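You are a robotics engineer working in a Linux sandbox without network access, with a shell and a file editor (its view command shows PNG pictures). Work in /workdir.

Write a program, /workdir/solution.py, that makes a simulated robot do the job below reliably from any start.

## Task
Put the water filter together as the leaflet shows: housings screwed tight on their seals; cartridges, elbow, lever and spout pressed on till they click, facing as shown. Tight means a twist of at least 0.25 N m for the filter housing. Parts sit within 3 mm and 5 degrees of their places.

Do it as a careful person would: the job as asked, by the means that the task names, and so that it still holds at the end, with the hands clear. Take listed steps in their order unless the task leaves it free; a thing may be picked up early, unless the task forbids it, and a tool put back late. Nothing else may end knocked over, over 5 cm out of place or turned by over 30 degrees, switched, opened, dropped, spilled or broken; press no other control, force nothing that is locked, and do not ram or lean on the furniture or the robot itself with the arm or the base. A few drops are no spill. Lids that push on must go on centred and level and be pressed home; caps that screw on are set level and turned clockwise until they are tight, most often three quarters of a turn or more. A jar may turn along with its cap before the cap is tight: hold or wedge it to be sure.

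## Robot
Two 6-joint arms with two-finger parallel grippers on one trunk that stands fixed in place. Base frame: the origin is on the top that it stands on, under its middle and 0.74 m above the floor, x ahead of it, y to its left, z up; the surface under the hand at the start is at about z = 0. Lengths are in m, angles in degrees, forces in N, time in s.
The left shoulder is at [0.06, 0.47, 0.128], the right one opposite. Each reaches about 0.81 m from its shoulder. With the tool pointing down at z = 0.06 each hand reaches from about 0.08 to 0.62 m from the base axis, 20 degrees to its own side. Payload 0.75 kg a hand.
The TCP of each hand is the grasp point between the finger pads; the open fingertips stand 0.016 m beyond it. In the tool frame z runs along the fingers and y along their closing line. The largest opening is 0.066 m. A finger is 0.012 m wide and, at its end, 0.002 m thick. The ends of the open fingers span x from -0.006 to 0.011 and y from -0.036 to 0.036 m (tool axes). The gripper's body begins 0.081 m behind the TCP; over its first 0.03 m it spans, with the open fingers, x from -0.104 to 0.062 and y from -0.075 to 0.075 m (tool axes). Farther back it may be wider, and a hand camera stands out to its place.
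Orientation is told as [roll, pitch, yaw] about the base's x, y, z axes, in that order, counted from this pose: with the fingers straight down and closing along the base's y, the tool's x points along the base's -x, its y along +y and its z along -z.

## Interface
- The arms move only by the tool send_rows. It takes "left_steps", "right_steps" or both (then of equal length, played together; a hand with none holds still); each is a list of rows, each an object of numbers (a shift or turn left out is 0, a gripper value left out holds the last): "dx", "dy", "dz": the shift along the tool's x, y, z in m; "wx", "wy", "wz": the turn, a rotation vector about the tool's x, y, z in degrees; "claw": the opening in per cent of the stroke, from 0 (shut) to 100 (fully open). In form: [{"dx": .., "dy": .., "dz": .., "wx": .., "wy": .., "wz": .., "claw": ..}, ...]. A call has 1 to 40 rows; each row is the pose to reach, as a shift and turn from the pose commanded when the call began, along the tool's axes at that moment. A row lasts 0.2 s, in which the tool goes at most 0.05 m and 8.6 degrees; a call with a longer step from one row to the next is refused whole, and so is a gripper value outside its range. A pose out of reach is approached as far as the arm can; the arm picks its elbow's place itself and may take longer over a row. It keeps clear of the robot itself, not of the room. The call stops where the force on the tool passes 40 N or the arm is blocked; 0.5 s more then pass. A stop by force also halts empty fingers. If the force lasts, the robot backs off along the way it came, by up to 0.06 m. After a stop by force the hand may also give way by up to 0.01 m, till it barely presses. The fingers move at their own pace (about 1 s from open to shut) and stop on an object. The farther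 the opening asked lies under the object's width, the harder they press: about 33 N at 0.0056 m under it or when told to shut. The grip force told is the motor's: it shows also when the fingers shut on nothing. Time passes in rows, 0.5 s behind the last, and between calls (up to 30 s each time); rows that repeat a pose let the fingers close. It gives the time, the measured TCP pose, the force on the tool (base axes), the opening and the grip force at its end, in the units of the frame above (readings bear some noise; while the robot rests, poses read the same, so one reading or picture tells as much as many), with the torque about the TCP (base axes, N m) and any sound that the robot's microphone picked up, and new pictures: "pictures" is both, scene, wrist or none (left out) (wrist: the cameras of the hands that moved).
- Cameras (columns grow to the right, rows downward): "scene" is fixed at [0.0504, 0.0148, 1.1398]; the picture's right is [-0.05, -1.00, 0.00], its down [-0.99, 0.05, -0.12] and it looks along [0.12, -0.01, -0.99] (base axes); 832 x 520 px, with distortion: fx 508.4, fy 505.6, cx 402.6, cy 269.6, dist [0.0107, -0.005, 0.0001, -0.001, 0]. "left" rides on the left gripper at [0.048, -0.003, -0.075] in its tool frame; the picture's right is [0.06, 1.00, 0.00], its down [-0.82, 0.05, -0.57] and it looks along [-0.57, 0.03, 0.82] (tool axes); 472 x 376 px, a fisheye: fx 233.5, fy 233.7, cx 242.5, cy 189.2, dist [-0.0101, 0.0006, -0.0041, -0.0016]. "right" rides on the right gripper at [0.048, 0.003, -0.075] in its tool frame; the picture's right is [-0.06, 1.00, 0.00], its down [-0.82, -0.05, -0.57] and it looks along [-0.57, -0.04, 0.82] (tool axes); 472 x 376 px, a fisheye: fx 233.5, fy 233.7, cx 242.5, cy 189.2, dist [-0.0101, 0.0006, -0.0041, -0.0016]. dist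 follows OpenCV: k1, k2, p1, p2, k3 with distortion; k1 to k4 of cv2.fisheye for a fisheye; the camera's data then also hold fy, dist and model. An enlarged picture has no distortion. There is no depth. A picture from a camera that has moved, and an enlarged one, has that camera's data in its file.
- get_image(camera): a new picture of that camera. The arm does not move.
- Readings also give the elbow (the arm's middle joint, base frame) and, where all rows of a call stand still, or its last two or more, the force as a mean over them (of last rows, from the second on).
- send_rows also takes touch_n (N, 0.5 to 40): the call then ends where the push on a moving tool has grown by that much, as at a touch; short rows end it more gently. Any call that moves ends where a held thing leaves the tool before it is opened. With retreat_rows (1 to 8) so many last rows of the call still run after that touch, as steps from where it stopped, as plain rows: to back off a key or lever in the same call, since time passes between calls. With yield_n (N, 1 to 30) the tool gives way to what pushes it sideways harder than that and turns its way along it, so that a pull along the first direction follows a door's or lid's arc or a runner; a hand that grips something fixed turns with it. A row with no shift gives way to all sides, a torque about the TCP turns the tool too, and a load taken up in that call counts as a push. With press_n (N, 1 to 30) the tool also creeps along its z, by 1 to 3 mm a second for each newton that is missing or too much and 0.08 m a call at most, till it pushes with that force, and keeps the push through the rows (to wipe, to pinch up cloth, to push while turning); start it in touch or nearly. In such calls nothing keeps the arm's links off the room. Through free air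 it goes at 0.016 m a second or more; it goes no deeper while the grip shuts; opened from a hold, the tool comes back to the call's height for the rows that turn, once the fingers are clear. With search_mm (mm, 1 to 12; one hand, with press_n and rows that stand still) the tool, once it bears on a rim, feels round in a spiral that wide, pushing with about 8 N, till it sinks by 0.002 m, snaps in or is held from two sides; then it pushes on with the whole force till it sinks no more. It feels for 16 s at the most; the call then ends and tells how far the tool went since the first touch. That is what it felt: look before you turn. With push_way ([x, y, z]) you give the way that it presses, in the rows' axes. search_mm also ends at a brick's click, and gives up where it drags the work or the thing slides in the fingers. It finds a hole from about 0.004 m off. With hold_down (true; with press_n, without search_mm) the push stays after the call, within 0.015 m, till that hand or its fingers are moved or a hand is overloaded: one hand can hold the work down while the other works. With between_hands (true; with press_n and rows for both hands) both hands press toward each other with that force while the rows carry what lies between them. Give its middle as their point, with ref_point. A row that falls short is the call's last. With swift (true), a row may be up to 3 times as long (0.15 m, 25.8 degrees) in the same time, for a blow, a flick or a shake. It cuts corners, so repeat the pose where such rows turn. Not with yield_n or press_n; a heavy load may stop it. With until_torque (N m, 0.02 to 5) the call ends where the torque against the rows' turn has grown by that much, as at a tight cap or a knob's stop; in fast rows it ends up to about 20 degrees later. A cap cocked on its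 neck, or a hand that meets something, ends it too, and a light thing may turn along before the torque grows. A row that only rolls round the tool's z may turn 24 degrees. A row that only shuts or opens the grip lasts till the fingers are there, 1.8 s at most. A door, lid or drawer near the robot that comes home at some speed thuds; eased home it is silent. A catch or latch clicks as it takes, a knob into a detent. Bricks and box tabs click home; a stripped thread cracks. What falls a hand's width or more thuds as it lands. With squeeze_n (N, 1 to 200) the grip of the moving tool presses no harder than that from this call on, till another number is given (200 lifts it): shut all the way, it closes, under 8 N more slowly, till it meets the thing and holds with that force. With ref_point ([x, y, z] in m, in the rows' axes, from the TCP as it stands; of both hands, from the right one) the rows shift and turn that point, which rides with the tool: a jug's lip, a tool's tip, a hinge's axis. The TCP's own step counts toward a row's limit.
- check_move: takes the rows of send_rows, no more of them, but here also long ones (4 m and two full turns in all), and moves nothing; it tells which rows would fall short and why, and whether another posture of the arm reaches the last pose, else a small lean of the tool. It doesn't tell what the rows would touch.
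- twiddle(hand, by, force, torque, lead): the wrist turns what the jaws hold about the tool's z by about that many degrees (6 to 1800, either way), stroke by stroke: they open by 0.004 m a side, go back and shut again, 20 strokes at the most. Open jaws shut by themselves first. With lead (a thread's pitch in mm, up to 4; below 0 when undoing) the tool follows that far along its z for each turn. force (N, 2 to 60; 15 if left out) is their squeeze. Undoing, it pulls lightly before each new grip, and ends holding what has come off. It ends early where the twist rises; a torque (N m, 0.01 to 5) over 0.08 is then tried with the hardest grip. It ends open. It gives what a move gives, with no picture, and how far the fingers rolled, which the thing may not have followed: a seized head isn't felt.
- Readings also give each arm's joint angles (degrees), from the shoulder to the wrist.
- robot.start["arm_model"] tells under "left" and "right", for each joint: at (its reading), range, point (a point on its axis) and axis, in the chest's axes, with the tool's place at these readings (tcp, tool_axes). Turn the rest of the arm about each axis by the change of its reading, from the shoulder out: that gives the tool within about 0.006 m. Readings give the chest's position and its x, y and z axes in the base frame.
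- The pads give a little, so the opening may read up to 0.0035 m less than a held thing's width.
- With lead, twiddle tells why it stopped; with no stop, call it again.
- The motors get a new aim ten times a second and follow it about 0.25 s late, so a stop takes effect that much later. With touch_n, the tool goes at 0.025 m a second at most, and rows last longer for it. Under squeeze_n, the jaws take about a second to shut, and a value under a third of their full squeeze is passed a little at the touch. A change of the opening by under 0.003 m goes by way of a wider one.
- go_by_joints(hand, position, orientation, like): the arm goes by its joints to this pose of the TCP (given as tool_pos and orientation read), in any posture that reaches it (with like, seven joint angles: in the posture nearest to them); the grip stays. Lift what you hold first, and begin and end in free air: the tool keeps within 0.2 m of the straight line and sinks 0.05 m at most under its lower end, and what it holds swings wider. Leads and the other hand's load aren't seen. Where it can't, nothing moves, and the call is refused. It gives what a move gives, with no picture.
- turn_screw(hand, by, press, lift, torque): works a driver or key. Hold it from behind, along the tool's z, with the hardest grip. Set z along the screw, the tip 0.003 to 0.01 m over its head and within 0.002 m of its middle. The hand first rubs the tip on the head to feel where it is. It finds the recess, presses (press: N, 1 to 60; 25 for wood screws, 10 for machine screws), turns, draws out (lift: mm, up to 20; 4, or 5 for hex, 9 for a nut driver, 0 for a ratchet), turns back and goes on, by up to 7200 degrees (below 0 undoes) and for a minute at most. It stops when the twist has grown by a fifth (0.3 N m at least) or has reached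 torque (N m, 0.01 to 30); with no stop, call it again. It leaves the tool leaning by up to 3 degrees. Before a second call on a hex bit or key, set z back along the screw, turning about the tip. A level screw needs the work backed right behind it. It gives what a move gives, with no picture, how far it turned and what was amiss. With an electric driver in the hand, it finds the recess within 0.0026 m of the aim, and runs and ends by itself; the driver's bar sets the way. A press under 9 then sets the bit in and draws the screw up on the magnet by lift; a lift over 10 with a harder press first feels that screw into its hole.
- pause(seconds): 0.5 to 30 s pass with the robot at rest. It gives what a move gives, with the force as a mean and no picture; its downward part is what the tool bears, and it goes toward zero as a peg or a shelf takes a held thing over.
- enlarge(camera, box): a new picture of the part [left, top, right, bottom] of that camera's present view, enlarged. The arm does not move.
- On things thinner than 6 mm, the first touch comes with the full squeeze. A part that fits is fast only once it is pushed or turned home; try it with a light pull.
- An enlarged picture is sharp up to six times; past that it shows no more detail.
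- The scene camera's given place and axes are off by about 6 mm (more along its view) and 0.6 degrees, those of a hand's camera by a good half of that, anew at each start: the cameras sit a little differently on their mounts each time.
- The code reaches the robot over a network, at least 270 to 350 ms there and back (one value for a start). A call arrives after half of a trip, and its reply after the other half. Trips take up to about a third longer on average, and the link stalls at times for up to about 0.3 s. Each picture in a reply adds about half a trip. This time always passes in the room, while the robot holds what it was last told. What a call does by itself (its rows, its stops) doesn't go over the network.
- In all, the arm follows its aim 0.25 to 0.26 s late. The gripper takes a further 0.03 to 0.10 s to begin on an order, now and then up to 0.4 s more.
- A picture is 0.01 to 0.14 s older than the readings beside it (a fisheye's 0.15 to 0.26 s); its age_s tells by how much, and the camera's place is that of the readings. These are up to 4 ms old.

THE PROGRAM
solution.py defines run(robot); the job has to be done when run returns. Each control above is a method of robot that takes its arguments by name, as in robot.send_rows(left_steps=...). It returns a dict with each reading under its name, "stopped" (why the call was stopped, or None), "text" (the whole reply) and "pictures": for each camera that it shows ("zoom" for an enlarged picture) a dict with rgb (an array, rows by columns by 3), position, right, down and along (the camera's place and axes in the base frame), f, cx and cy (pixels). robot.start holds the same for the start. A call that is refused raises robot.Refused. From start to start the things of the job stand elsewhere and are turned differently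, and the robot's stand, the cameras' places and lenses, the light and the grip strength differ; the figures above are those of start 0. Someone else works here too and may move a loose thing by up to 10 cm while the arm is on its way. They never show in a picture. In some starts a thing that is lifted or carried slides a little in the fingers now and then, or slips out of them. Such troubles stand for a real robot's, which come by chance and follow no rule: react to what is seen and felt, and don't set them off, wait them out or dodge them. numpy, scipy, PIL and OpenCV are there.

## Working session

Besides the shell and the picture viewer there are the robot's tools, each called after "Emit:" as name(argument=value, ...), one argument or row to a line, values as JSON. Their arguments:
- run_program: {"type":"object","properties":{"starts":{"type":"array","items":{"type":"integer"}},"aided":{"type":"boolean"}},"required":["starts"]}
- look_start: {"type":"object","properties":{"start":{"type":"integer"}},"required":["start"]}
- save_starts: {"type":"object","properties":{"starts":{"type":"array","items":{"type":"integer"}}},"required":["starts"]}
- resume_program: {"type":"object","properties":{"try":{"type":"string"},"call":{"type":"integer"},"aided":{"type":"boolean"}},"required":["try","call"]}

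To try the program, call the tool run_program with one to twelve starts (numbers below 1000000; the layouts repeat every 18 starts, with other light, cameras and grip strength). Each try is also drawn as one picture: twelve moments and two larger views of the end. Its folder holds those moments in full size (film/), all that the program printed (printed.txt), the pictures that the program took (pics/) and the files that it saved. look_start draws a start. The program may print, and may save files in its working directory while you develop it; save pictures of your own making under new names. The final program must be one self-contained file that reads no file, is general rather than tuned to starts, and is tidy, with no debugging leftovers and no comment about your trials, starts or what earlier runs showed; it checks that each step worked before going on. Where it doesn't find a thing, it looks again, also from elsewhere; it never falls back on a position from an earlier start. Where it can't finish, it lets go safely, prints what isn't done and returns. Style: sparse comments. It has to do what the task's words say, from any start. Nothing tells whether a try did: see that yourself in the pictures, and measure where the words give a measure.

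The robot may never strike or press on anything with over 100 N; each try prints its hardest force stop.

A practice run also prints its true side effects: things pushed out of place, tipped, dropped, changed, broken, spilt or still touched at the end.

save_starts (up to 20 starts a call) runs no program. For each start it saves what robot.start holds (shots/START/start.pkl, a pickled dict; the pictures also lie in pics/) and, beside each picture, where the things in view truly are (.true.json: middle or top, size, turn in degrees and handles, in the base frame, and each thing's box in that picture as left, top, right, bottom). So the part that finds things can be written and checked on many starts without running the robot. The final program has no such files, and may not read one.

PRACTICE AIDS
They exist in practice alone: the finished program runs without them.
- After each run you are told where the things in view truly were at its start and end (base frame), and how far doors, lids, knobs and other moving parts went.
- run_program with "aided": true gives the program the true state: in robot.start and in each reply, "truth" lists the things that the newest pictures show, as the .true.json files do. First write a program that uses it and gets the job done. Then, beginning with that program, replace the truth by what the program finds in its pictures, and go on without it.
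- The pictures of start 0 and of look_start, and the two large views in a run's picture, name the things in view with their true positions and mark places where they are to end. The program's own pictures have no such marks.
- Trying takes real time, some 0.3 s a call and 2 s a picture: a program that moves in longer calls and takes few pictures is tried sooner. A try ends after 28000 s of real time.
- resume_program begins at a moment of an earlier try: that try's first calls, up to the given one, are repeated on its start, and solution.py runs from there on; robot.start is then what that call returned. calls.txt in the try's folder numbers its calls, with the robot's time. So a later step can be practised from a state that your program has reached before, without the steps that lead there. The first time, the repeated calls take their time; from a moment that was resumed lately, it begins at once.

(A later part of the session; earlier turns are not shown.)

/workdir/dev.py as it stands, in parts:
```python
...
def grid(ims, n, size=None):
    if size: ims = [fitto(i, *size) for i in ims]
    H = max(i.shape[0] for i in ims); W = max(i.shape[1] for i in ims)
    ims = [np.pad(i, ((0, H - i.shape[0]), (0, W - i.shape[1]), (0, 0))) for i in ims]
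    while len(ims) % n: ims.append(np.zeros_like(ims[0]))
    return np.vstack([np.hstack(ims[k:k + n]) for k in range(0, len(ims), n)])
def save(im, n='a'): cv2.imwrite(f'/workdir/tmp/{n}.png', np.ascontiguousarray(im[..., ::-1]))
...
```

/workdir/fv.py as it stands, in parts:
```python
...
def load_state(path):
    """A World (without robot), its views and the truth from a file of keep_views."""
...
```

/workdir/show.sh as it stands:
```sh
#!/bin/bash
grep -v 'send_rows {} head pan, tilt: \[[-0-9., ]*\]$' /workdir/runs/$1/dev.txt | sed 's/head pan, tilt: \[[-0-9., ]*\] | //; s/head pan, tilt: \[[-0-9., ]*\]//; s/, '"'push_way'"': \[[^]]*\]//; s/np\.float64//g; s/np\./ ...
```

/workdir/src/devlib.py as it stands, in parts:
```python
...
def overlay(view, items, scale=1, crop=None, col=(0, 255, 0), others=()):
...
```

```bash
cd /workdir && rm -rf runs/016_* runs/017_* runs/018_* runs/019_* && ./show.sh 022_start37 | grep -E 'PLAN|STROKE|TROUBLE|DONE|check|press|inspect|review (spout|tray)|rank (spout|tray)|sight (housing|spout|lever)|stopped' | cut -c1-200 | sed -n '1,200p' | awk 'NR>3' | head -120
```

```text
[61 165s]   inspect seal True est-true [0.8,-0.4,-0.7] yaw -0.4/90 tilt 0.1/0
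[61 165s]   rank spout ['0.80/0.43','0.80/0.28','0.80/0.27','0.80/0.24','0.80/0.17'] (False,'est-true [-2.9,-0.9,-1.6] yaw -96.2/-94 tilt 5.0/2')
[61 165s]   rank spout ['0.64/0.56','0.62/0.47','0.61/0.40','0.65/0.39','0.61/0.31'] (False,'est-true [325.7,27.1,-79.2] yaw 48.4/-94 tilt 94.0/2')
[71 202s]   rank spout ['1.00/0.57'] (True,'est-true [329.9,33.6,-81.2] yaw -2.2/-94 tilt 89.9/2')
[71 202s]   rank spout ['0.42/0.52','0.45/0.46','0.43/0.45','0.42/0.41','0.39/0.41'] (True,'est-true [331.6,67.0,-79.9] yaw -18.6/-94 tilt 85.6/2')
[71 202s]   inspect spout True est-true [329.9,33.6,-81.2] yaw -2.2/-94 tilt 89.9/2
[82 247s]   review tray 0.85
[82 247s]   review tray 0.72
[82 247s]   review spout 0.5
[92 274s]   inspect elbow True est-true [1.4,-2.5,0.6] yaw 56.4/57 tilt 105.1/105
[93 282s] PLAN first seal left True 0.24 row 2 lean 0 0 yaw 0
[129 336s]   check first seal ['0.93/100','0.82/278'] 0.6 tilt 0.5 yaw 39.0 TRUE mid [-50.4,29.2,34.0] yaw 119 tilt 0
[129 336s] DONE first seal
[129 336s] PLAN second seal left True 0.36 row 2 lean 1 0 yaw -0
[169 405s]   check second seal ['0.98/91','0.95/327'] -0.1 tilt 0.3 yaw 8.2 TRUE mid [49.4,29.5,34.0] yaw 96 tilt 0
[169 405s] DONE second seal
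[169 405s] PLAN elbow left False 5.19 row 98 lean 16 0 yaw -99
[204 479s]   inspect elbow True est-true [-2.3,1.1,-0.9] yaw -146.6/-146 tilt 89.7/90
[204 479s] PLAN elbow left True 2.25 row 33 lean 38 52 yaw 0
[234 535s]   press 2 [0.3,-0.1,0.3] [-0.0,-0.1,-0.3] F [0,2,10] T [0.11,0.1,-0.15] ['snap']
[240 539s]   check elbow ['0.88/59','0.92/202'] 0.5 tilt 0.6 yaw -0.7 TRUE mid [-81.8,-47.5,55.0] yaw 0 tilt 0
[240 539s] DONE elbow
[240 539s] PLAN lever right True 0.19 row 41 lean 16 15 yaw -0
[244 552s]   sight lever 1.0 161 [1.8,-2.2,0.1] [-0.9,-0.7,-0.0] est-true [-2.7,-0.3,-2.2] yaw 37.8/38 tilt 0.7/0
[249 558s]   sight lever 0.98 215 [0.6,-0.2,0.8] [-0.5,-0.3,-0.1] est-true [-2.1,-0.5,-1.4] yaw 37.8/38 tilt 1.3/0
[282 617s]   press 2 [1.0,2.0,2.0] [0.7,-0.2,-0.4] F [3,3,14] T [-0.13,0.46,-0.04] []
[283 619s]   press 5 [0.7,1.5,2.1] [0.5,-0.1,-0.3] F [-2,-4,11] T [0.46,-0.02,-0.1] []
[284 621s]   press 8 [0.5,1.1,2.0] [0.3,-0.2,0.3] F [-1,-1,13] T [0.4,-0.14,-0.13] []
[285 623s]   press 12 [0.5,0.9,1.8] [0.3,-0.1,-0.4] F [5,8,17] T [0.12,0.28,-0.04] []
[286 624s]   press 16 [0.6,0.4,1.4] [0.1,-0.2,0.1] F [7,10,19] T [0.35,0.15,-0.06] []
[287 626s]   press 20 [0.6,0.4,1.3] [0.0,-0.0,-0.1] F [-2,-2,18] T [0.56,-0.06,-0.11] []
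[288 628s]   press 24 [0.6,0.4,1.1] [0.0,0.0,-0.2] F [6,8,27] T [0.53,0.16,-0.11] []
[288 628s] TROUBLE the lever does not click
[301 657s]   review tray 0.82
[301 657s]   review tray 0.85
[301 657s]   review spout None
[302 663s] PLAN lever right True 1.33 row 41 lean 46 15 yaw 0
[350 742s]   press 2 [-0.4,0.4,1.9] [0.3,-0.2,-0.0] F [0,-1,16] T [-0.32,0.37,0.06] []
[351 744s]   press 5 [-0.4,0.4,1.8] [0.2,-0.0,0.3] F [-10,-13,12] T [0.24,0.13,-0.05] []
[352 746s]   press 8 [-0.4,0.4,1.7] [0.1,0.2,-0.5] F [1,4,23] T [-0.2,0.54,0.05] []
[353 748s]   press 12 [-0.4,0.4,1.6] [0.3,0.2,-0.0] F [0,2,21] T [0.02,0.54,0.0] []
[354 749s]   press 16 [-0.5,0.4,1.7] [-0.0,0.1,0.0] F [-8,-11,20] T [0.43,0.11,-0.08] []
[355 751s]   press 20 [-0.5,0.4,1.4] [-0.1,0.1,-0.1] F [5,7,34] T [-0.13,0.68,0.09] []
[356 753s] send_rows {} stopped in row 5 (right hand): the force on the tool passed its limit at 40 N (the readings are from after the stop); the commanded pose is now the measured one
[356 753s] TROUBLE the right arm was stopped in row 5 (right hand): the force on the tool passed its limit at 40 N (the readings are from after the stop); the commanded pose is now the measured one
[370 786s]   review tray 0.82
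[370 786s]   review tray 0.84
[370 786s]   review spout 0.56
[371 792s] STROKE right 37 0 1.5
[375 801s]   sight lever 0.99 159 [5.9,-5.2,-3.0] [1.8,-0.5,25.5] est-true [-2.3,-1.6,-2.3] yaw -22.9/-22 tilt 1.8/6
[381 810s]   sight lever 0.99 222 [-0.1,-0.4,0.2] [-0.7,1.0,0.3] est-true [-2.4,-2.0,-2.2] yaw -22.6/-22 tilt 1.4/6
[387 823s]   press 2 [-1.5,1.5,-1.7] [0.0,0.2,0.3] F [-8,-15,-1] T [0.28,-0.07,0.05] []
[388 825s]   press 5 [-1.7,1.5,-2.7] [0.2,0.1,-0.2] F [0,2,6] T [0.36,0.02,0.04] []
[389 828s]   press 8 [-1.7,1.1,-2.6] [0.1,0.2,0.2] F [6,15,2] T [-0.03,0.02,-0.02] []
[390 830s]   press 12 [-1.8,1.1,-2.8] [0.1,-0.0,0.2] F [0,3,14] T [0.14,0.39,0.02] ['snap']
[394 836s]   check lever ['0.99/201'] -1.1 tilt 0.3 yaw 2.8 TRUE mid [72.6,-61.3,52.0] yaw 2 tilt 0
[394 836s] TROUBLE the lever has come loose again
[406 862s]   review tray 0.71
[406 862s]   review tray 0.69
[406 862s]   review spout 0.62
[407 866s] STROKE right 36 -3 1.6
[410 873s]   sight lever 0.99 160 [-0.1,0.0,-0.1] [-0.5,0.6,-0.1] est-true [-2.5,-1.5,-2.8] yaw -45.6/-46 tilt 0.8/0
[415 879s]   sight lever 0.97 223 [-0.6,0.0,-0.2] [-0.8,1.8,0.1] est-true [-3.1,-1.4,-3.0] yaw -45.5/-46 tilt 2.5/0
[423 891s]   check lever ['0.95/159'] -1.1 tilt 0.3 yaw 1.4 TRUE mid [72.6,-61.3,52.0] yaw 1 tilt 0
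[423 891s] DONE lever
[423 891s] PLAN sediment cartridge left True 0.11 row 6 lean 1 0 yaw 0
[449 941s]   press 2 [-0.1,-0.5,3.8] [-0.2,-0.3,0.0] F [-1,-2,14] T [0.45,0.36,-0.01] []
[450 943s]   press 5 [-0.2,-0.4,0.4] [-0.1,-0.0,-0.4] F [-3,3,8] T [0.11,-0.07,-0.03] ['snap']
[456 948s]   check sediment cartridge ['0.89/112','0.73/83'] -0.7 tilt 1.0 yaw -17.1 TRUE mid [-49.7,30.0,99.0] yaw 120 tilt 1
[456 948s] DONE sediment cartridge
[456 948s] PLAN carbon cartridge left True 0.21 row 5 lean 15 15 yaw -0
[491 1010s]   press 2 [1.3,-0.5,3.3] [-0.3,-0.4,-0.1] F [-1,2,9] T [0.24,0.24,-0.02] []
[492 1012s]   press 5 [1.1,-0.5,3.0] [-0.4,-0.3,0.3] F [-6,8,6] T [-0.38,-0.49,-0.05] []
[493 1014s]   press 8 [0.1,-0.2,-0.7] [0.4,0.3,-0.2] F [-7,11,6] T [-0.3,-0.47,0.0] ['snap']
[499 1019s]   check carbon cartridge ['0.98/164','1.00/150'] 0.3 tilt 0.6 yaw -1.6 TRUE mid [50.8,29.6,98.0] yaw 177 tilt 1
[499 1019s] DONE carbon cartridge
[499 1019s] PLAN first housing left True 0.8 row 13 lean 44 45 yaw 0
[504 1030s]   sight housing 0.86 293 [-0.6,-0.1,-0.3] [0.4,-2.0,0.5] est-true [-4.6,0.1,-1.2] yaw 1.0/-86 tilt 0.5/0
[508 1035s]   sight housing 0.93 299 [0.3,-0.1,0.0] [-0.2,-0.3,0.6] est-true [-4.3,-0.0,-1.2] yaw 1.6/-86 tilt 0.8/0
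[544 1089s]   check first housing ['0.86/122','0.87/336'] 8.2 tilt 0.2 yaw 119.8 TRUE mid [-49.7,30.0,117.0] yaw 32 tilt 0
[544 1089s] STROKE left 4 -210 3.0
[548 1103s]   sight housing 1.0 316 [0.3,0.5,1.0] [0.1,0.1,0.0] est-true [-1.5,-0.5,0.0] yaw 71.1/-16 tilt 0.2/0
[553 1110s]   sight housing 0.93 317 [0.2,-0.2,0.1] [-0.0,-0.0,1.1] est-true [-1.3,-0.7,0.1] yaw 72.2/-16 tilt 0.2/0
[593 1253s] send_rows {'until_torque': 0.35} stopped in row 10 (left hand): the torque grew by the amount asked; the commanded pose is now the measured one
[600 1263s]   check first housing ['0.99/337'] -0.6 tilt 0.2 yaw 75.2 TRUE mid [-50.2,29.1,108.0] yaw 23 tilt 0
[600 1263s] DONE first housing
[600 1263s] PLAN second housing right True 0.89 row 13 lean 45 45 yaw 0
[605 1274s]   sight housing 0.96 302 [0.7,0.7,0.4] [0.4,-0.5,0.5] est-true [-3.3,0.2,-0.8] yaw 3.6/136 tilt 0.2/0
[610 1280s]   sight housing 0.97 302 [-0.2,-0.2,0.4] [0.1,-0.1,0.1] est-true [-3.5,0.1,-0.5] yaw 3.8/136 tilt 0.1/0
[670 1371s]   check second housing ['0.78/156','0.91/329'] 8.5 tilt 0.1 yaw 16.7 TRUE mid [49.7,29.7,117.0] yaw 148 tilt 0
[670 1371s] STROKE left 7 -135 4.8
[675 1383s]   sight housing 0.9 254 [-0.4,-0.4,0.4] [0.2,0.1,-0.7] est-true [-1.8,-0.7,-0.1] yaw -33.5/99 tilt 0.1/0
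[681 1390s]   sight housing 0.88 281 [0.3,-0.1,-0.0] [-0.0,-0.2,-2.0] est-true [-1.5,-0.8,-0.2] yaw -35.5/99 tilt 0.2/0
[731 1572s] send_rows {'until_torque': 0.35} stopped in row 6 (left hand): the torque grew by the amount asked; the commanded pose is now the measured one
[738 1587s]   check second housing ['0.89/266'] 0.1 tilt 0.0 yaw -117.1 TRUE mid [50.4,29.0,108.0] yaw 124 tilt 0
[738 1587s] DONE second housing
[738 1587s] TROUBLE no spout can be brought to its place
[750 1621s]   review tray 0.52
[750 1621s]   review tray 0.86
[750 1621s]   review spout None
[751 1625s] TROUBLE no spout can be brought to its place
[761 1651s]   review tray 0.86
[761 1651s]   review tray 0.84
[761 1651s]   review spout 0.52
[762 1655s] TROUBLE no spout can be brought to its place
[772 1677s]   review tray 0.89
[772 1677s]   review tray 0.92
[772 1677s]   review spout 0.52
[773 1682s] TROUBLE no spout can be brought to its place
[783 1705s]   review tray 0.9
[783 1705s]   review tray 0.75
[783 1705s]   review spout None
[784 1710s] TROUBLE no spout can be brought to its place
[794 1732s]   review tray 0.89
[794 1732s]   review tray 0.91
[794 1732s]   review spout 0.65
[795 1736s] TROUBLE no spout can be brought to its place
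[805 1761s]   review tray 0.83
[805 1761s]   review tray 0.83
[805 1761s]   review spout 0.54
```

View /workdir/runs/022_start37/film.png

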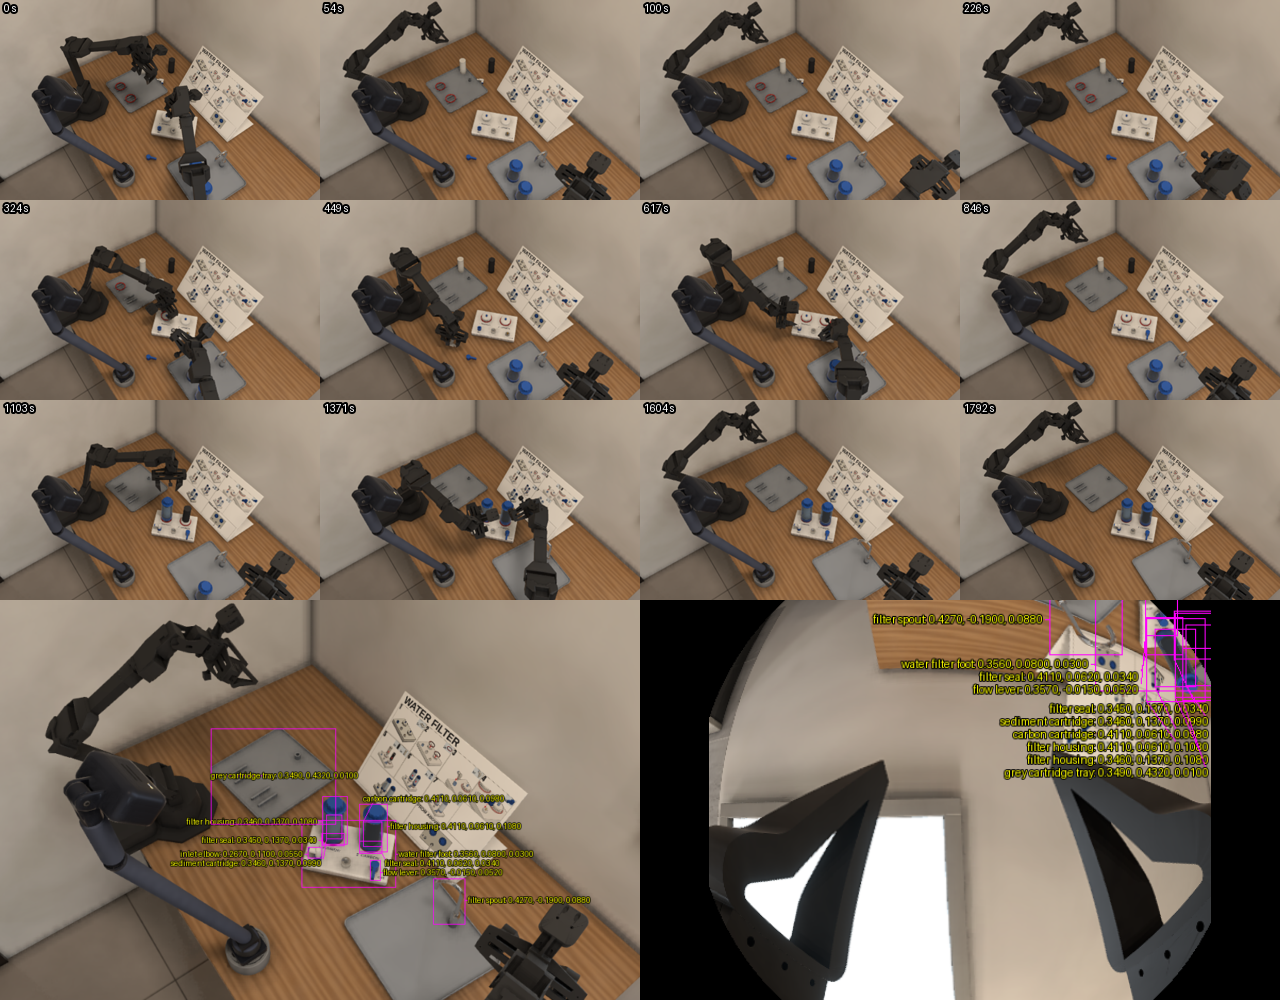

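```bash
cd /workdir && ls runs/022_start37 | grep -E 'inspect|views|near' | head -20 | tr '\n' ' '; ls runs/022_start47 | grep -E 'inspect|near|state' | tail -14 | tr '\n' ' '; cat mont.py; python - <<'E'
import cv2, glob, numpy as np
from dev import *
ims=[]
for f in ['runs/022_start37/near0072.pkl', 'runs/022_start47/near0585.pkl']:
    import fv
    if not os.path.exists(f): print('no', f); continue
    w, views, e = fv.load_state(f)
    th = w.things[e['index']]
    for v in views: ims.append(v.rgb)
    for v in views: ims.append(overlay(v, [(th.model, th.T)]))
save(grid(ims, 3, (500, 400)))
E
```

```text
near0062.pkl near0072.pkl near0093.pkl near0205.pkl o0062_inspect.jpg o0072_inspect.jpg o0093_inspect.jpg o0205_inspect.jpg views0052.pkl views0083.pkl views0302.pkl views0371.pkl views0407.pkl views0751.pkl views0762.pkl views0773.pkl views0784.pkl views0795.pkl views0806.pkl views0817.pkl near0066.pkl near0175.pkl near0585.pkl o0066_inspect.jpg o0175_inspect.jpg o0585_inspect.jpg state0585.pkl state0599.pkl state0611.pkl state0622.pkl state0633.pkl state0644.pkl state0655.pkl state0666.pkl import sys,cv2,numpy as np
n=int(sys.argv[1]); s=int(sys.argv[2]); ims=[cv2.imread(f) for f in sys.argv[3:]]
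ims=[cv2.resize(i,None,fx=s/max(i.shape[:2]),fy=s/max(i.shape[:2]),interpolation=cv2.INTER_AREA) if max(i.shape[:2])!=s else i for i in ims]
H=max(i.shape[0] for i in ims); W=max(i.shape[1] for i in ims)
ims=[np.pad(i,((0,H-i.shape[0]),(0,W-i.shape[1]),(0,0))) for i in ims]
while len(ims)%n: ims.append(0*ims[0])
cv2.imwrite('/workdir/tmp/a.png',np.vstack([np.hstack(ims[k:k+n]) for k in range(0,len(ims),n)]))
```

View /workdir/tmp/a.png

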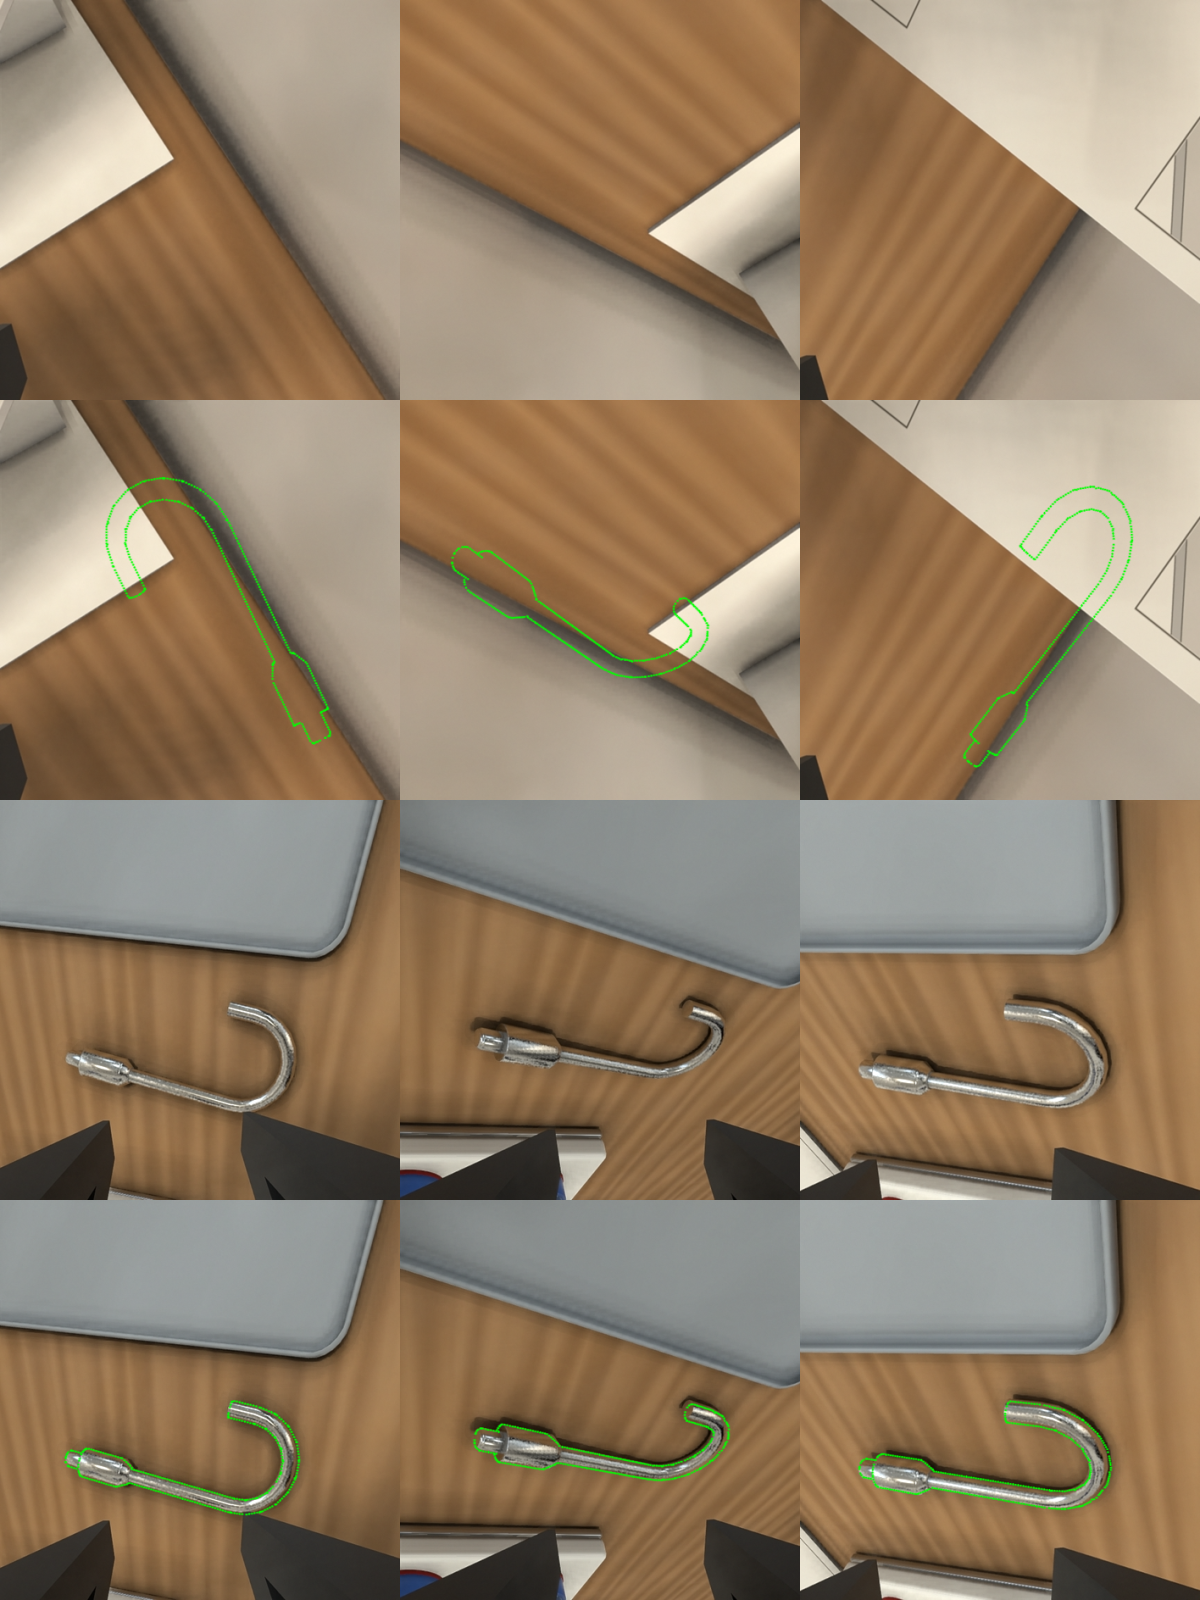

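```bash
cd /workdir && for r in 37 38 40 41 42 43 44 45 46 47 48 53; do echo "== $r"; ./show.sh 022_start$r | sed -n '/DONE elbow/,/DONE lever/p' | grep -E 'PLAN|STROKE|TROUBLE|check|press|measure|lowered|hover|heard|pop' | grep -v send_rows | cut -c1-170 | awk -v r=$r '{ if (r==37 || $0 !~ /measure|hover/) print }' | head -34; done
```

```text
== 37
[240 539s] PLAN lever right True 0.19 row 41 lean 16 15 yaw -0
[259 577s]   measure 1 1 ['0.88/58','0.58/137'] [1.2,-0.3,1.0] [-4.8,4.0,2.2] est-true [-6.4,3.0,1.9] yaw -46.1/-23 tilt 6.0/3
[265 585s]   measure -1 3 ['0.66/131','0.78/55'] [-1.5,-2.4,0.2] [-4.6,2.0,-4.1] est-true [-7.7,2.0,1.9] yaw -52.2/-25 tilt 4.7/9
[269 595s]   hover [0.0,-0.2,17.2] [0.2,-0.3,0.0]
[270 598s]   lowered [1.5,1.5,11.3] [0.6,-0.6,-0.1] F [0,-1,10] T [-0.36,0.22,0.07] []
[275 601s]   measure -1 2 ['0.77/132','0.76/46'] [1.4,2.6,2.5] [3.5,-0.8,-0.0] est-true [-6.9,3.1,3.4] yaw -48.4/-21 tilt 3.2/13
[280 612s]   hover [1.5,-0.8,16.0] [-1.1,0.3,0.4]
[281 615s]   lowered [0.9,0.8,3.2] [-0.1,0.1,-0.1] F [4,4,8] T [-0.26,0.21,0.04] []
[282 617s]   press 2 [1.0,2.0,2.0] [0.7,-0.2,-0.4] F [3,3,14] T [-0.13,0.46,-0.04] []
[283 619s]   press 5 [0.7,1.5,2.1] [0.5,-0.1,-0.3] F [-2,-4,11] T [0.46,-0.02,-0.1] []
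[284 621s]   press 8 [0.5,1.1,2.0] [0.3,-0.2,0.3] F [-1,-1,13] T [0.4,-0.14,-0.13] []
[285 623s]   press 12 [0.5,0.9,1.8] [0.3,-0.1,-0.4] F [5,8,17] T [0.12,0.28,-0.04] []
[286 624s]   press 16 [0.6,0.4,1.4] [0.1,-0.2,0.1] F [7,10,19] T [0.35,0.15,-0.06] []
[287 626s]   press 20 [0.6,0.4,1.3] [0.0,-0.0,-0.1] F [-2,-2,18] T [0.56,-0.06,-0.11] []
[288 628s]   press 24 [0.6,0.4,1.1] [0.0,0.0,-0.2] F [6,8,27] T [0.53,0.16,-0.11] []
[288 628s] TROUBLE the lever does not click
[302 663s] PLAN lever right True 1.33 row 41 lean 46 15 yaw 0
[308 675s]   measure -1 1 ['0.77/132','0.56/46'] [-0.8,-1.2,0.0] [0.4,-1.6,1.1] est-true [-7.9,2.5,0.5] yaw -49.1/-22 tilt 7.0/6
[314 683s]   measure -1 2 ['0.77/138','0.59/43'] [-0.5,-0.8,-0.3] [-2.7,0.7,2.4] est-true [-7.5,2.4,0.3] yaw -45.7/-20 tilt 2.9/1
[319 694s]   hover [0.1,-0.8,16.8] [-0.1,-0.4,-0.0]
[320 698s]   lowered [1.8,2.3,10.5] [1.0,-0.6,-0.1] F [0,1,9] T [-0.28,0.21,0.07] []
[325 700s]   measure -1 1 ['0.81/137','0.66/43'] [-0.5,0.7,1.2] [0.1,0.8,0.7] est-true [-7.7,2.6,0.2] yaw -47.7/-23 tilt 1.2/2
[327 706s]   hover [0.2,0.3,14.5] [-0.2,-0.1,-0.1]
[328 709s]   lowered [0.3,1.5,9.8] [0.6,-0.2,0.1] F [0,0,11] T [-0.38,0.28,0.1] []
[333 712s]   measure -1 1 ['0.78/136','0.65/41'] [0.5,0.3,0.4] [0.2,0.3,0.5] est-true [-7.3,2.4,-0.2] yaw -48.1/-24 tilt 0.7/3
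[337 720s]   hover [1.1,-0.1,16.3] [0.3,0.1,-0.1]
[338 723s]   lowered [3.6,2.3,12.7] [1.0,-0.4,-0.1] F [0,1,10] T [-0.32,0.25,0.08] []
[343 726s]   measure -1 1 ['0.73/138','0.67/40'] [-0.5,-0.3,-1.0] [-0.1,0.5,0.5] est-true [-7.0,2.5,-0.1] yaw -48.0/-25 tilt 1.1/3
[348 737s]   hover [-1.2,1.0,16.6] [0.2,-0.3,0.1]
[349 740s]   lowered [-0.6,0.2,2.9] [-0.0,-0.3,0.1] F [-1,-1,5] T [-0.27,0.19,0.02] []
[350 742s]   press 2 [-0.4,0.4,1.9] [0.3,-0.2,-0.0] F [0,-1,16] T [-0.32,0.37,0.06] []
[351 744s]   press 5 [-0.4,0.4,1.8] [0.2,-0.0,0.3] F [-10,-13,12] T [0.24,0.13,-0.05] []
[352 746s]   press 8 [-0.4,0.4,1.7] [0.1,0.2,-0.5] F [1,4,23] T [-0.2,0.54,0.05] []
[353 748s]   press 12 [-0.4,0.4,1.6] [0.3,0.2,-0.0] F [0,2,21] T [0.02,0.54,0.0] []
== 38
[256 568s] PLAN lever left True 0.51 row 30 lean 15 15 yaw 0
[288 639s]   lowered [1.4,0.5,4.3] [-0.2,-0.4,-0.2] F [-2,3,3] T [0.04,-0.12,0.0] []
[289 640s]   press 2 [1.5,0.3,1.4] [-0.1,-0.4,-0.0] F [6,-2,14] T [0.28,0.16,-0.14] []
[290 642s]   press 5 [1.4,0.3,1.3] [-0.1,-0.3,0.1] F [2,2,12] T [-0.08,-0.16,0.01] []
[291 644s]   press 8 [1.2,0.5,1.2] [-0.1,-0.4,-0.3] F [4,0,13] T [-0.05,-0.28,0.03] []
[292 646s]   press 12 [1.1,0.5,1.0] [-0.1,-0.2,-0.1] F [-6,11,13] T [-0.22,-0.44,0.05] []
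[293 648s]   press 16 [1.4,0.3,0.6] [0.0,0.0,-0.1] F [-6,9,16] T [-0.38,-0.83,0.08] ['snap']
[299 652s]   check lever ['1.00/71','0.92/226'] 0.5 tilt 0.5 yaw -0.1 TRUE mid [71.9,-61.5,52.0] yaw 0 tilt 0
== 40
[216 443s] PLAN lever right True 0.5 row 49 lean 1 0 yaw 0
[225 459s] TROUBLE the lever is not where it was
[250 518s] PLAN lever right True 0.18 row 48 lean 0 0 yaw 0
[278 567s]   lowered [0.8,0.9,7.3] [0.1,-0.4,-0.2] F [1,0,8] T [-0.33,0.2,-0.02] []
[279 569s]   press 2 [0.8,0.0,0.0] [0.0,-0.4,-0.1] F [1,4,11] T [-0.49,0.1,0.06] ['snap']
[285 573s]   check lever ['1.00/51','0.96/216'] 0.1 tilt 0.5 yaw -0.2 TRUE mid [72.2,-60.5,52.0] yaw 0 tilt 0
== 41
[213 403s] PLAN lever right True 0.21 row 51 lean 2 0 yaw -0
[245 457s]   lowered [0.3,0.4,5.4] [0.1,-0.0,-0.0] F [1,0,4] T [-0.28,0.12,-0.05] []
[246 459s]   press 2 [0.4,0.1,0.3] [0.0,-0.1,0.0] F [2,4,14] T [-0.4,0.02,0.02] ['snap']
[252 463s]   check lever ['1.00/79','0.90/221'] -0.2 tilt 0.3 yaw 0.2 TRUE mid [72.1,-60.8,52.0] yaw 0 tilt 0
== 42
[221 475s] PLAN lever right True 0.09 row 46 lean 1 0 yaw 0
[254 533s]   lowered [1.9,0.5,8.2] [0.0,-0.4,0.0] F [1,0,8] T [-0.32,0.23,0.04] []
[265 548s]   lowered [1.1,0.3,5.7] [0.2,-0.0,-0.2] F [1,2,6] T [-0.25,0.19,-0.03] []
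[266 550s]   press 2 [0.7,0.5,0.8] [0.3,-0.1,-0.2] F [4,5,14] T [-0.44,0.28,-0.03] ['snap']
[272 554s]   check lever ['0.82/73','0.93/219'] 0.7 tilt 0.6 yaw -0.1 TRUE mid [72.9,-60.9,52.0] yaw 1 tilt 0
== 43
[209 401s] TROUBLE no lever can be brought to its place
[233 463s] PLAN lever right True 0.07 row 54 lean 0 0 yaw -0
[264 511s]   lowered [0.5,0.6,7.8] [0.3,-0.2,0.3] F [0,-1,4] T [-0.27,0.11,-0.01] []
[272 521s]   lowered [0.2,0.1,6.1] [0.1,-0.1,0.1] F [1,1,5] T [-0.35,0.1,-0.06] []
[273 523s]   press 2 [0.1,0.3,0.8] [0.0,0.1,0.0] F [0,2,8] T [-0.34,0.19,-0.02] ['snap']
[279 527s]   check lever ['0.94/128','0.90/220'] -0.2 tilt 0.7 yaw -0.4 TRUE mid [72.2,-61.7,52.0] yaw 0 tilt 0
== 44
[270 564s] PLAN lever right True 1.75 row 85 lean 36 36 yaw -0
[305 628s]   lowered [-0.7,2.6,9.6] [0.4,-0.3,-0.0] F [10,8,10] T [-0.43,0.21,0.18] []
[316 644s]   lowered [-0.9,1.5,9.9] [0.6,-0.6,0.2] F [18,21,1] T [-0.28,0.11,0.15] []
[324 654s]   lowered [0.7,0.2,3.3] [-0.0,0.0,0.2] F [5,7,3] T [-0.28,0.15,0.17] []
[325 656s]   press 2 [0.1,0.3,0.7] [0.3,-0.3,0.1] F [13,12,12] T [-0.17,0.09,0.24] ['snap']
[331 660s]   check lever ['0.95/71','0.99/193'] 0.5 tilt 0.2 yaw -0.4 TRUE mid [72.4,-61.6,52.0] yaw 0 tilt 0
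== 45
[241 478s] PLAN lever right True 0.43 row 32 lean 14 15 yaw 0
[251 498s] TROUBLE the lever is not where it was
[275 554s] PLAN lever right True 0.47 row 18 lean 30 30 yaw 0
[303 603s]   lowered [0.2,1.4,9.7] [0.1,-0.3,0.2] F [-1,2,11] T [-0.45,0.13,-0.19] []
[311 614s]   lowered [0.3,-0.1,8.3] [0.5,-0.1,0.1] F [-1,-2,8] T [-0.39,0.05,-0.17] []
[319 625s]   lowered [0.2,-0.7,0.8] [-0.3,-0.0,-0.1] F [-1,-5,4] T [-0.21,0.1,-0.04] ['snap']
[325 629s]   check lever ['0.99/115','0.92/221'] 0.3 tilt 0.2 yaw -0.2 TRUE mid [72.3,-61.4,52.0] yaw 0 tilt 0
== 46
[266 566s] PLAN lever left True 0.23 row 30 lean 15 15 yaw -0
[296 622s]   lowered [0.4,0.5,4.6] [0.0,-0.1,-0.1] F [2,-3,5] T [0.27,0.24,-0.11] []
[297 624s]   press 2 [0.1,0.0,0.5] [-0.1,-0.2,-0.0] F [6,-5,11] T [0.24,0.18,-0.09] ['snap']
[303 629s]   check lever ['1.00/64','0.98/173'] 0.3 tilt 0.9 yaw 0.1 TRUE mid [71.0,-62.1,52.0] yaw 0 tilt 0
== 47
[238 481s] PLAN lever left True 0.25 row 46 lean 1 0 yaw 0
[269 532s]   lowered [0.2,-0.6,5.4] [-0.3,-0.0,0.1] F [0,0,4] T [0.06,0.02,-0.05] []
[270 534s]   press 2 [0.1,-0.3,0.3] [-0.2,-0.1,0.2] F [3,-1,13] T [0.32,0.34,0.02] ['snap']
[276 538s]   check lever ['1.00/77','0.85/217'] 0.9 tilt 0.3 yaw 0.3 TRUE mid [72.7,-61.9,52.0] yaw 0 tilt 0
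== 48
[224 461s] PLAN lever right True 0.23 row 51 lean 0 0 yaw 0
[258 519s]   lowered [1.8,3.2,9.9] [0.6,-0.6,0.1] F [0,2,18] T [-0.47,0.18,0.0] []
[267 531s]   lowered [-0.0,-0.2,1.5] [-0.2,0.2,-0.0] F [0,4,7] T [-0.32,0.06,0.0] []
[268 533s]   press 2 [-0.5,-0.1,0.5] [-0.2,-0.1,-0.0] F [0,-1,18] T [-0.38,0.26,-0.05] ['snap']
[274 538s]   check lever ['1.00/76','0.90/222'] 0.2 tilt 0.6 yaw 0.2 TRUE mid [71.8,-60.8,52.0] yaw 0 tilt 0
== 53
[246 500s] PLAN lever right True 0.16 row 47 lean 1 0 yaw -0
[276 557s]   lowered [0.6,0.3,3.8] [-0.2,0.2,0.1] F [1,2,5] T [-0.34,0.07,0.01] []
[277 559s]   press 2 [0.4,0.7,0.4] [0.2,0.1,0.1] F [3,2,11] T [-0.24,0.22,0.06] ['snap']
[283 563s]   check lever ['0.90/32','0.92/213'] -0.3 tilt 1.0 yaw -0.3 TRUE mid [72.6,-61.0,52.0] yaw 0 tilt 0
```

```bash
cd /workdir && for r in 44 53; do echo "== $r"; ./show.sh 022_start$r | sed -n '/DONE first seal/,/DONE second seal/p' | grep -vE 'review|sweep|base ' | cut -c1-190 | head -14; done; for r in 40 45; do echo "== $r"; ./show.sh 022_start$r | sed -n '/DONE elbow/,/DONE lever/p' | grep -vE 'review|sweep|base ' | cut -c1-190 | head -10; done; echo == 43;  ./show.sh 022_start43 | grep -E 'lever' | head -12 | cut -c1-190; echo == 44; ./show.sh 022_start44 | grep -E 'elbow' | head -20 | cut -c1-190
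```

```text
== 44
[128 302s] DONE first seal
[128 302s] PLAN second seal left True 0.3 row 2 lean 1 0 yaw -0
[132 313s]   sight seal 0.91 459 [-0.8,0.2,-0.5] [0.4,0.1,0.8] est-true [-9.1,1.2,-1.7] yaw 1.6/92 tilt 0.1/0
[136 318s]   sight seal 0.95 452 [0.1,-0.0,0.5] [-0.2,0.0,0.1] est-true [-9.0,1.1,-1.3] yaw 1.6/92 tilt 0.4/0
[138 322s] send_rows {} stopped in row 3 (left hand): the force on the tool passed its limit at 48 N (the readings are from after the stop); the commanded pose is now the measured one
[138 322s] TROUBLE the left arm was stopped in row 3 (left hand): the force on the tool passed its limit at 48 N (the readings are from after the stop); the commanded pose is now the measure
[151 351s] PLAN second seal left True 1.02 row 3 lean 12 12 yaw -0
[154 355s]   sight seal 0.98 436 [0.4,2.5,0.0] [0.3,-0.6,0.8] est-true [-9.5,2.8,-1.3] yaw 1.9/92 tilt 0.4/0
[158 360s]   sight seal 0.97 428 [0.1,-0.2,0.2] [0.1,-0.1,-0.2] est-true [-9.4,2.5,-1.1] yaw 1.7/92 tilt 0.5/0
[164 370s]   width 57.8
[171 382s]   measure 1 1 ['0.91/74','0.96/427'] [0.4,0.8,-0.0] [0.4,-0.2,-0.5] est-true [-10.1,2.1,-0.2] yaw -51.9/44 tilt 1.0/1
[180 393s]   measure 1 1 ['0.84/80','0.96/428'] [0.2,0.1,0.2] [0.0,0.2,0.5] est-true [-10.7,2.0,-0.6] yaw -51.1/45 tilt 0.4/1
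[185 403s]   hover [0.2,-0.1,21.9] [-0.6,-0.4,0.1]
[186 406s]   lowered [-0.2,0.1,8.8] [-0.3,-0.2,-0.1] F [0,2,5] T [-0.11,0.05,-0.01] []
== 53
[109 254s] DONE first seal
[109 254s] PLAN second seal left True 0.6 row 2 lean 1 0 yaw 0
[113 265s]   sight seal 0.94 486 [1.6,-2.1,0.6] [0.8,-0.3,2.5] est-true [-6.2,-2.5,0.1] yaw 2.5/90 tilt 0.3/0
[118 271s]   sight seal 0.98 475 [0.5,-0.2,0.1] [-0.0,-0.2,0.9] est-true [-5.7,-2.7,0.2] yaw 3.4/90 tilt 0.3/0
[121 277s] send_rows {} stopped in row 3 (left hand): the force on the tool passed its limit at 43 N (the readings are from after the stop); the commanded pose is now the measured one
[121 277s] TROUBLE the left arm was stopped in row 3 (left hand): the force on the tool passed its limit at 43 N (the readings are from after the stop); the commanded pose is now the measure
[134 309s] PLAN second seal left True 0.81 row 1 lean 20 20 yaw 0
[137 313s]   sight seal 0.94 461 [1.8,1.1,-0.0] [-0.4,0.8,-2.2] est-true [-5.3,-1.1,0.2] yaw 0.9/90 tilt 0.6/0
[142 319s]   sight seal 0.95 437 [0.5,0.0,0.1] [-0.2,0.2,-1.5] est-true [-4.8,-1.1,0.2] yaw -0.6/90 tilt 0.9/0
[146 327s]   width 57.7
[153 338s]   measure 1 1 ['0.94/158','0.95/431'] [-0.5,0.8,-0.2] [1.7,0.4,-0.9] est-true [-2.4,-0.9,0.1] yaw 40.9/133 tilt 2.3/2
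[158 343s]   measure 1 1 ['0.97/167','0.93/427'] [-0.2,0.6,-0.3] [0.1,0.0,-0.2] est-true [-2.5,-0.9,0.3] yaw 40.7/133 tilt 0.1/1
[159 347s]   hover [0.4,-0.4,21.4] [0.2,0.4,0.4]
[160 349s]   lowered [1.3,-1.5,13.5] [-0.1,-0.1,0.2] F [3,-2,8] T [0.39,0.15,-0.04] []
== 40
[216 443s] DONE elbow
[216 443s] PLAN lever right True 0.5 row 49 lean 1 0 yaw 0
[220 453s]   sight lever 0.98 183 [1.5,-0.8,-0.6] [-1.2,1.2,-0.3] est-true [1.6,-3.7,-2.9] yaw 162.7/163 tilt 1.5/0
[225 459s]   sight lever 0.01 164 [-1.0,0.9,-0.0] [0.0,0.1,1.3] est-true [-91.4,13.3,-2.9] yaw 162.7/147 tilt 1.5/0
[225 459s] TROUBLE the lever is not where it was
[239 488s]   rank lever [] []
[239 488s]   rank lever ['0.84/0.98','0.81/0.89','0.78/0.88','0.62/0.75','0.58/0.57'] (False,'est-true [2.4,-7.7,-1.9] yaw 149.9/147 tilt 4.0/0')
[249 512s]   rank lever ['1.00/0.98'] (True,'est-true [2.7,-5.0,-2.7] yaw 146.8/147 tilt 0.4/0')
[249 512s]   rank lever ['0.78/0.98','0.92/0.98','0.87/0.79','0.81/0.78','0.74/0.47'] (True,'est-true [3.0,-4.7,-3.0] yaw 146.8/147 tilt 0.4/0')
[249 512s]   inspect lever True est-true [3.0,-4.7,-3.0] yaw 146.8/147 tilt 0.4/0
== 45
[241 478s] DONE elbow
[241 478s] PLAN lever right True 0.43 row 32 lean 14 15 yaw 0
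[246 492s]   sight lever 1.0 162 [-4.3,0.2,-0.5] [-0.5,0.2,0.9] est-true [-1.6,-1.0,-2.7] yaw -25.5/-25 tilt 1.4/0
[251 498s]   sight lever 0.02 214 [-0.1,9.0,0.5] [-0.0,0.1,-0.5] est-true [61.4,35.0,-2.7] yaw -25.5/-39 tilt 1.4/0
[251 498s] TROUBLE the lever is not where it was
[264 521s]   rank lever [] []
[264 521s]   rank lever ['0.81/0.99','0.61/0.92','0.53/0.92','0.60/0.77','0.58/0.58'] (False,'est-true [0.5,0.3,-2.1] yaw -39.4/-39 tilt 0.2/0')
[274 546s]   rank lever ['1.00/0.99'] (True,'est-true [-1.1,-0.9,-2.7] yaw -39.5/-39 tilt 0.5/0')
[274 546s]   rank lever ['0.92/0.99','0.83/0.71','0.87/0.67','0.79/0.51','0.70/0.46'] (True,'est-true [-1.4,-1.2,-2.6] yaw -39.5/-39 tilt 0.4/0')
[274 546s]   inspect lever True est-true [-1.4,-1.2,-2.6] yaw -39.5/-39 tilt 0.4/0
== 43
[50 133s]   rank lever [] []
[50 133s]   rank lever ['0.88/1.01','0.92/0.98','0.81/0.97','0.83/0.81','0.79/0.70'] (False,'est-true [5.3,-5.6,-3.5] yaw 36.7/129 tilt 89.0/0')
[209 401s] TROUBLE no lever can be brought to its place
[223 437s]   review lever 0.0
[232 455s]   rank lever ['1.00/0.47'] (True,'est-true [2.8,-1.9,-3.5] yaw 45.2/129 tilt 84.8/0')
[232 455s]   rank lever ['0.95/0.99','0.73/0.57','0.71/0.53','0.77/0.35','0.77/0.35'] (True,'est-true [-0.0,3.3,-1.4] yaw 128.4/129 tilt 0.1/0')
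[232 455s]   inspect lever True est-true [-0.0,3.3,-1.4] yaw 128.4/129 tilt 0.1/0
[233 463s] PLAN lever right True 0.07 row 54 lean 0 0 yaw -0
[236 468s]   sight lever 1.0 220 [0.9,-0.1,-1.0] [-0.4,-0.6,-0.0] est-true [0.9,3.2,-2.2] yaw 128.4/129 tilt 0.6/0
[241 474s]   sight lever 1.0 219 [-0.0,-0.3,0.8] [-0.1,-0.0,-0.1] est-true [0.9,2.9,-1.5] yaw 128.3/129 tilt 0.6/0
[279 527s]   check lever ['0.94/128','0.90/220'] -0.2 tilt 0.7 yaw -0.4 TRUE mid [72.2,-61.7,52.0] yaw 0 tilt 0
[279 527s] DONE lever
== 44
[90 235s]   rank elbow [] []
[90 235s]   rank elbow ['0.53/0.81','0.47/0.54','0.42/0.47','0.41/0.36','0.43/0.29'] (False,'est-true [-6.7,0.7,-0.0] yaw 163.0/167 tilt 90.0/90')
[150 346s]   review elbow 0.87
[193 412s] PLAN elbow left True 1.93 row 10 lean 30 60 yaw -0
[197 425s]   sight elbow 0.19 220 [-0.2,-4.0,0.5] [-1.3,-1.3,-3.4] est-true [-2.4,-23.6,-0.1] yaw 165.9/173 tilt 90.0/90
[197 425s] TROUBLE the elbow is not where it was
[208 446s]   rank elbow [] []
[208 446s]   rank elbow ['0.42/0.65','0.45/0.62','0.50/0.43','0.44/0.32','0.52/-0.08'] (False,'est-true [-6.5,2.6,-1.8] yaw 174.8/173 tilt 89.9/90')
[208 446s]   rank elbow [] []
[208 446s]   rank elbow ['0.40/0.67','0.37/0.10','0.42/0.05','0.37/-0.05','0.38/-0.06'] (False,'est-true [-8.9,0.6,-1.8] yaw 172.8/173 tilt 90.2/90')
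[218 476s]   rank elbow ['1.00/0.96'] (True,'est-true [-8.9,1.1,-1.2] yaw 173.2/173 tilt 90.1/90')
[218 476s]   rank elbow ['0.90/0.96','0.55/0.96','0.51/0.50','0.63/0.49','0.61/0.42'] (True,'est-true [-8.6,1.1,-1.2] yaw 173.3/173 tilt 90.1/90')
[218 476s]   inspect elbow True est-true [-8.6,1.1,-1.2] yaw 173.3/173 tilt 90.1/90
[219 483s] PLAN elbow left True 3.18 row 35 lean 30 60 yaw -0
[222 488s]   sight elbow 0.99 237 [-0.9,0.8,-0.7] [-0.0,0.1,-0.2] est-true [-9.5,1.9,-1.8] yaw 173.0/173 tilt 90.1/90
[227 494s]   sight elbow 0.98 230 [0.2,0.0,-0.2] [0.1,0.1,-0.0] est-true [-9.4,1.9,-1.9] yaw 173.0/173 tilt 90.1/90
[270 564s]   check elbow ['0.92/59','0.77/203'] 0.2 tilt 0.5 yaw -0.6 TRUE mid [-81.1,-47.0,55.0] yaw -1 tilt 0
[270 564s] DONE elbow
```

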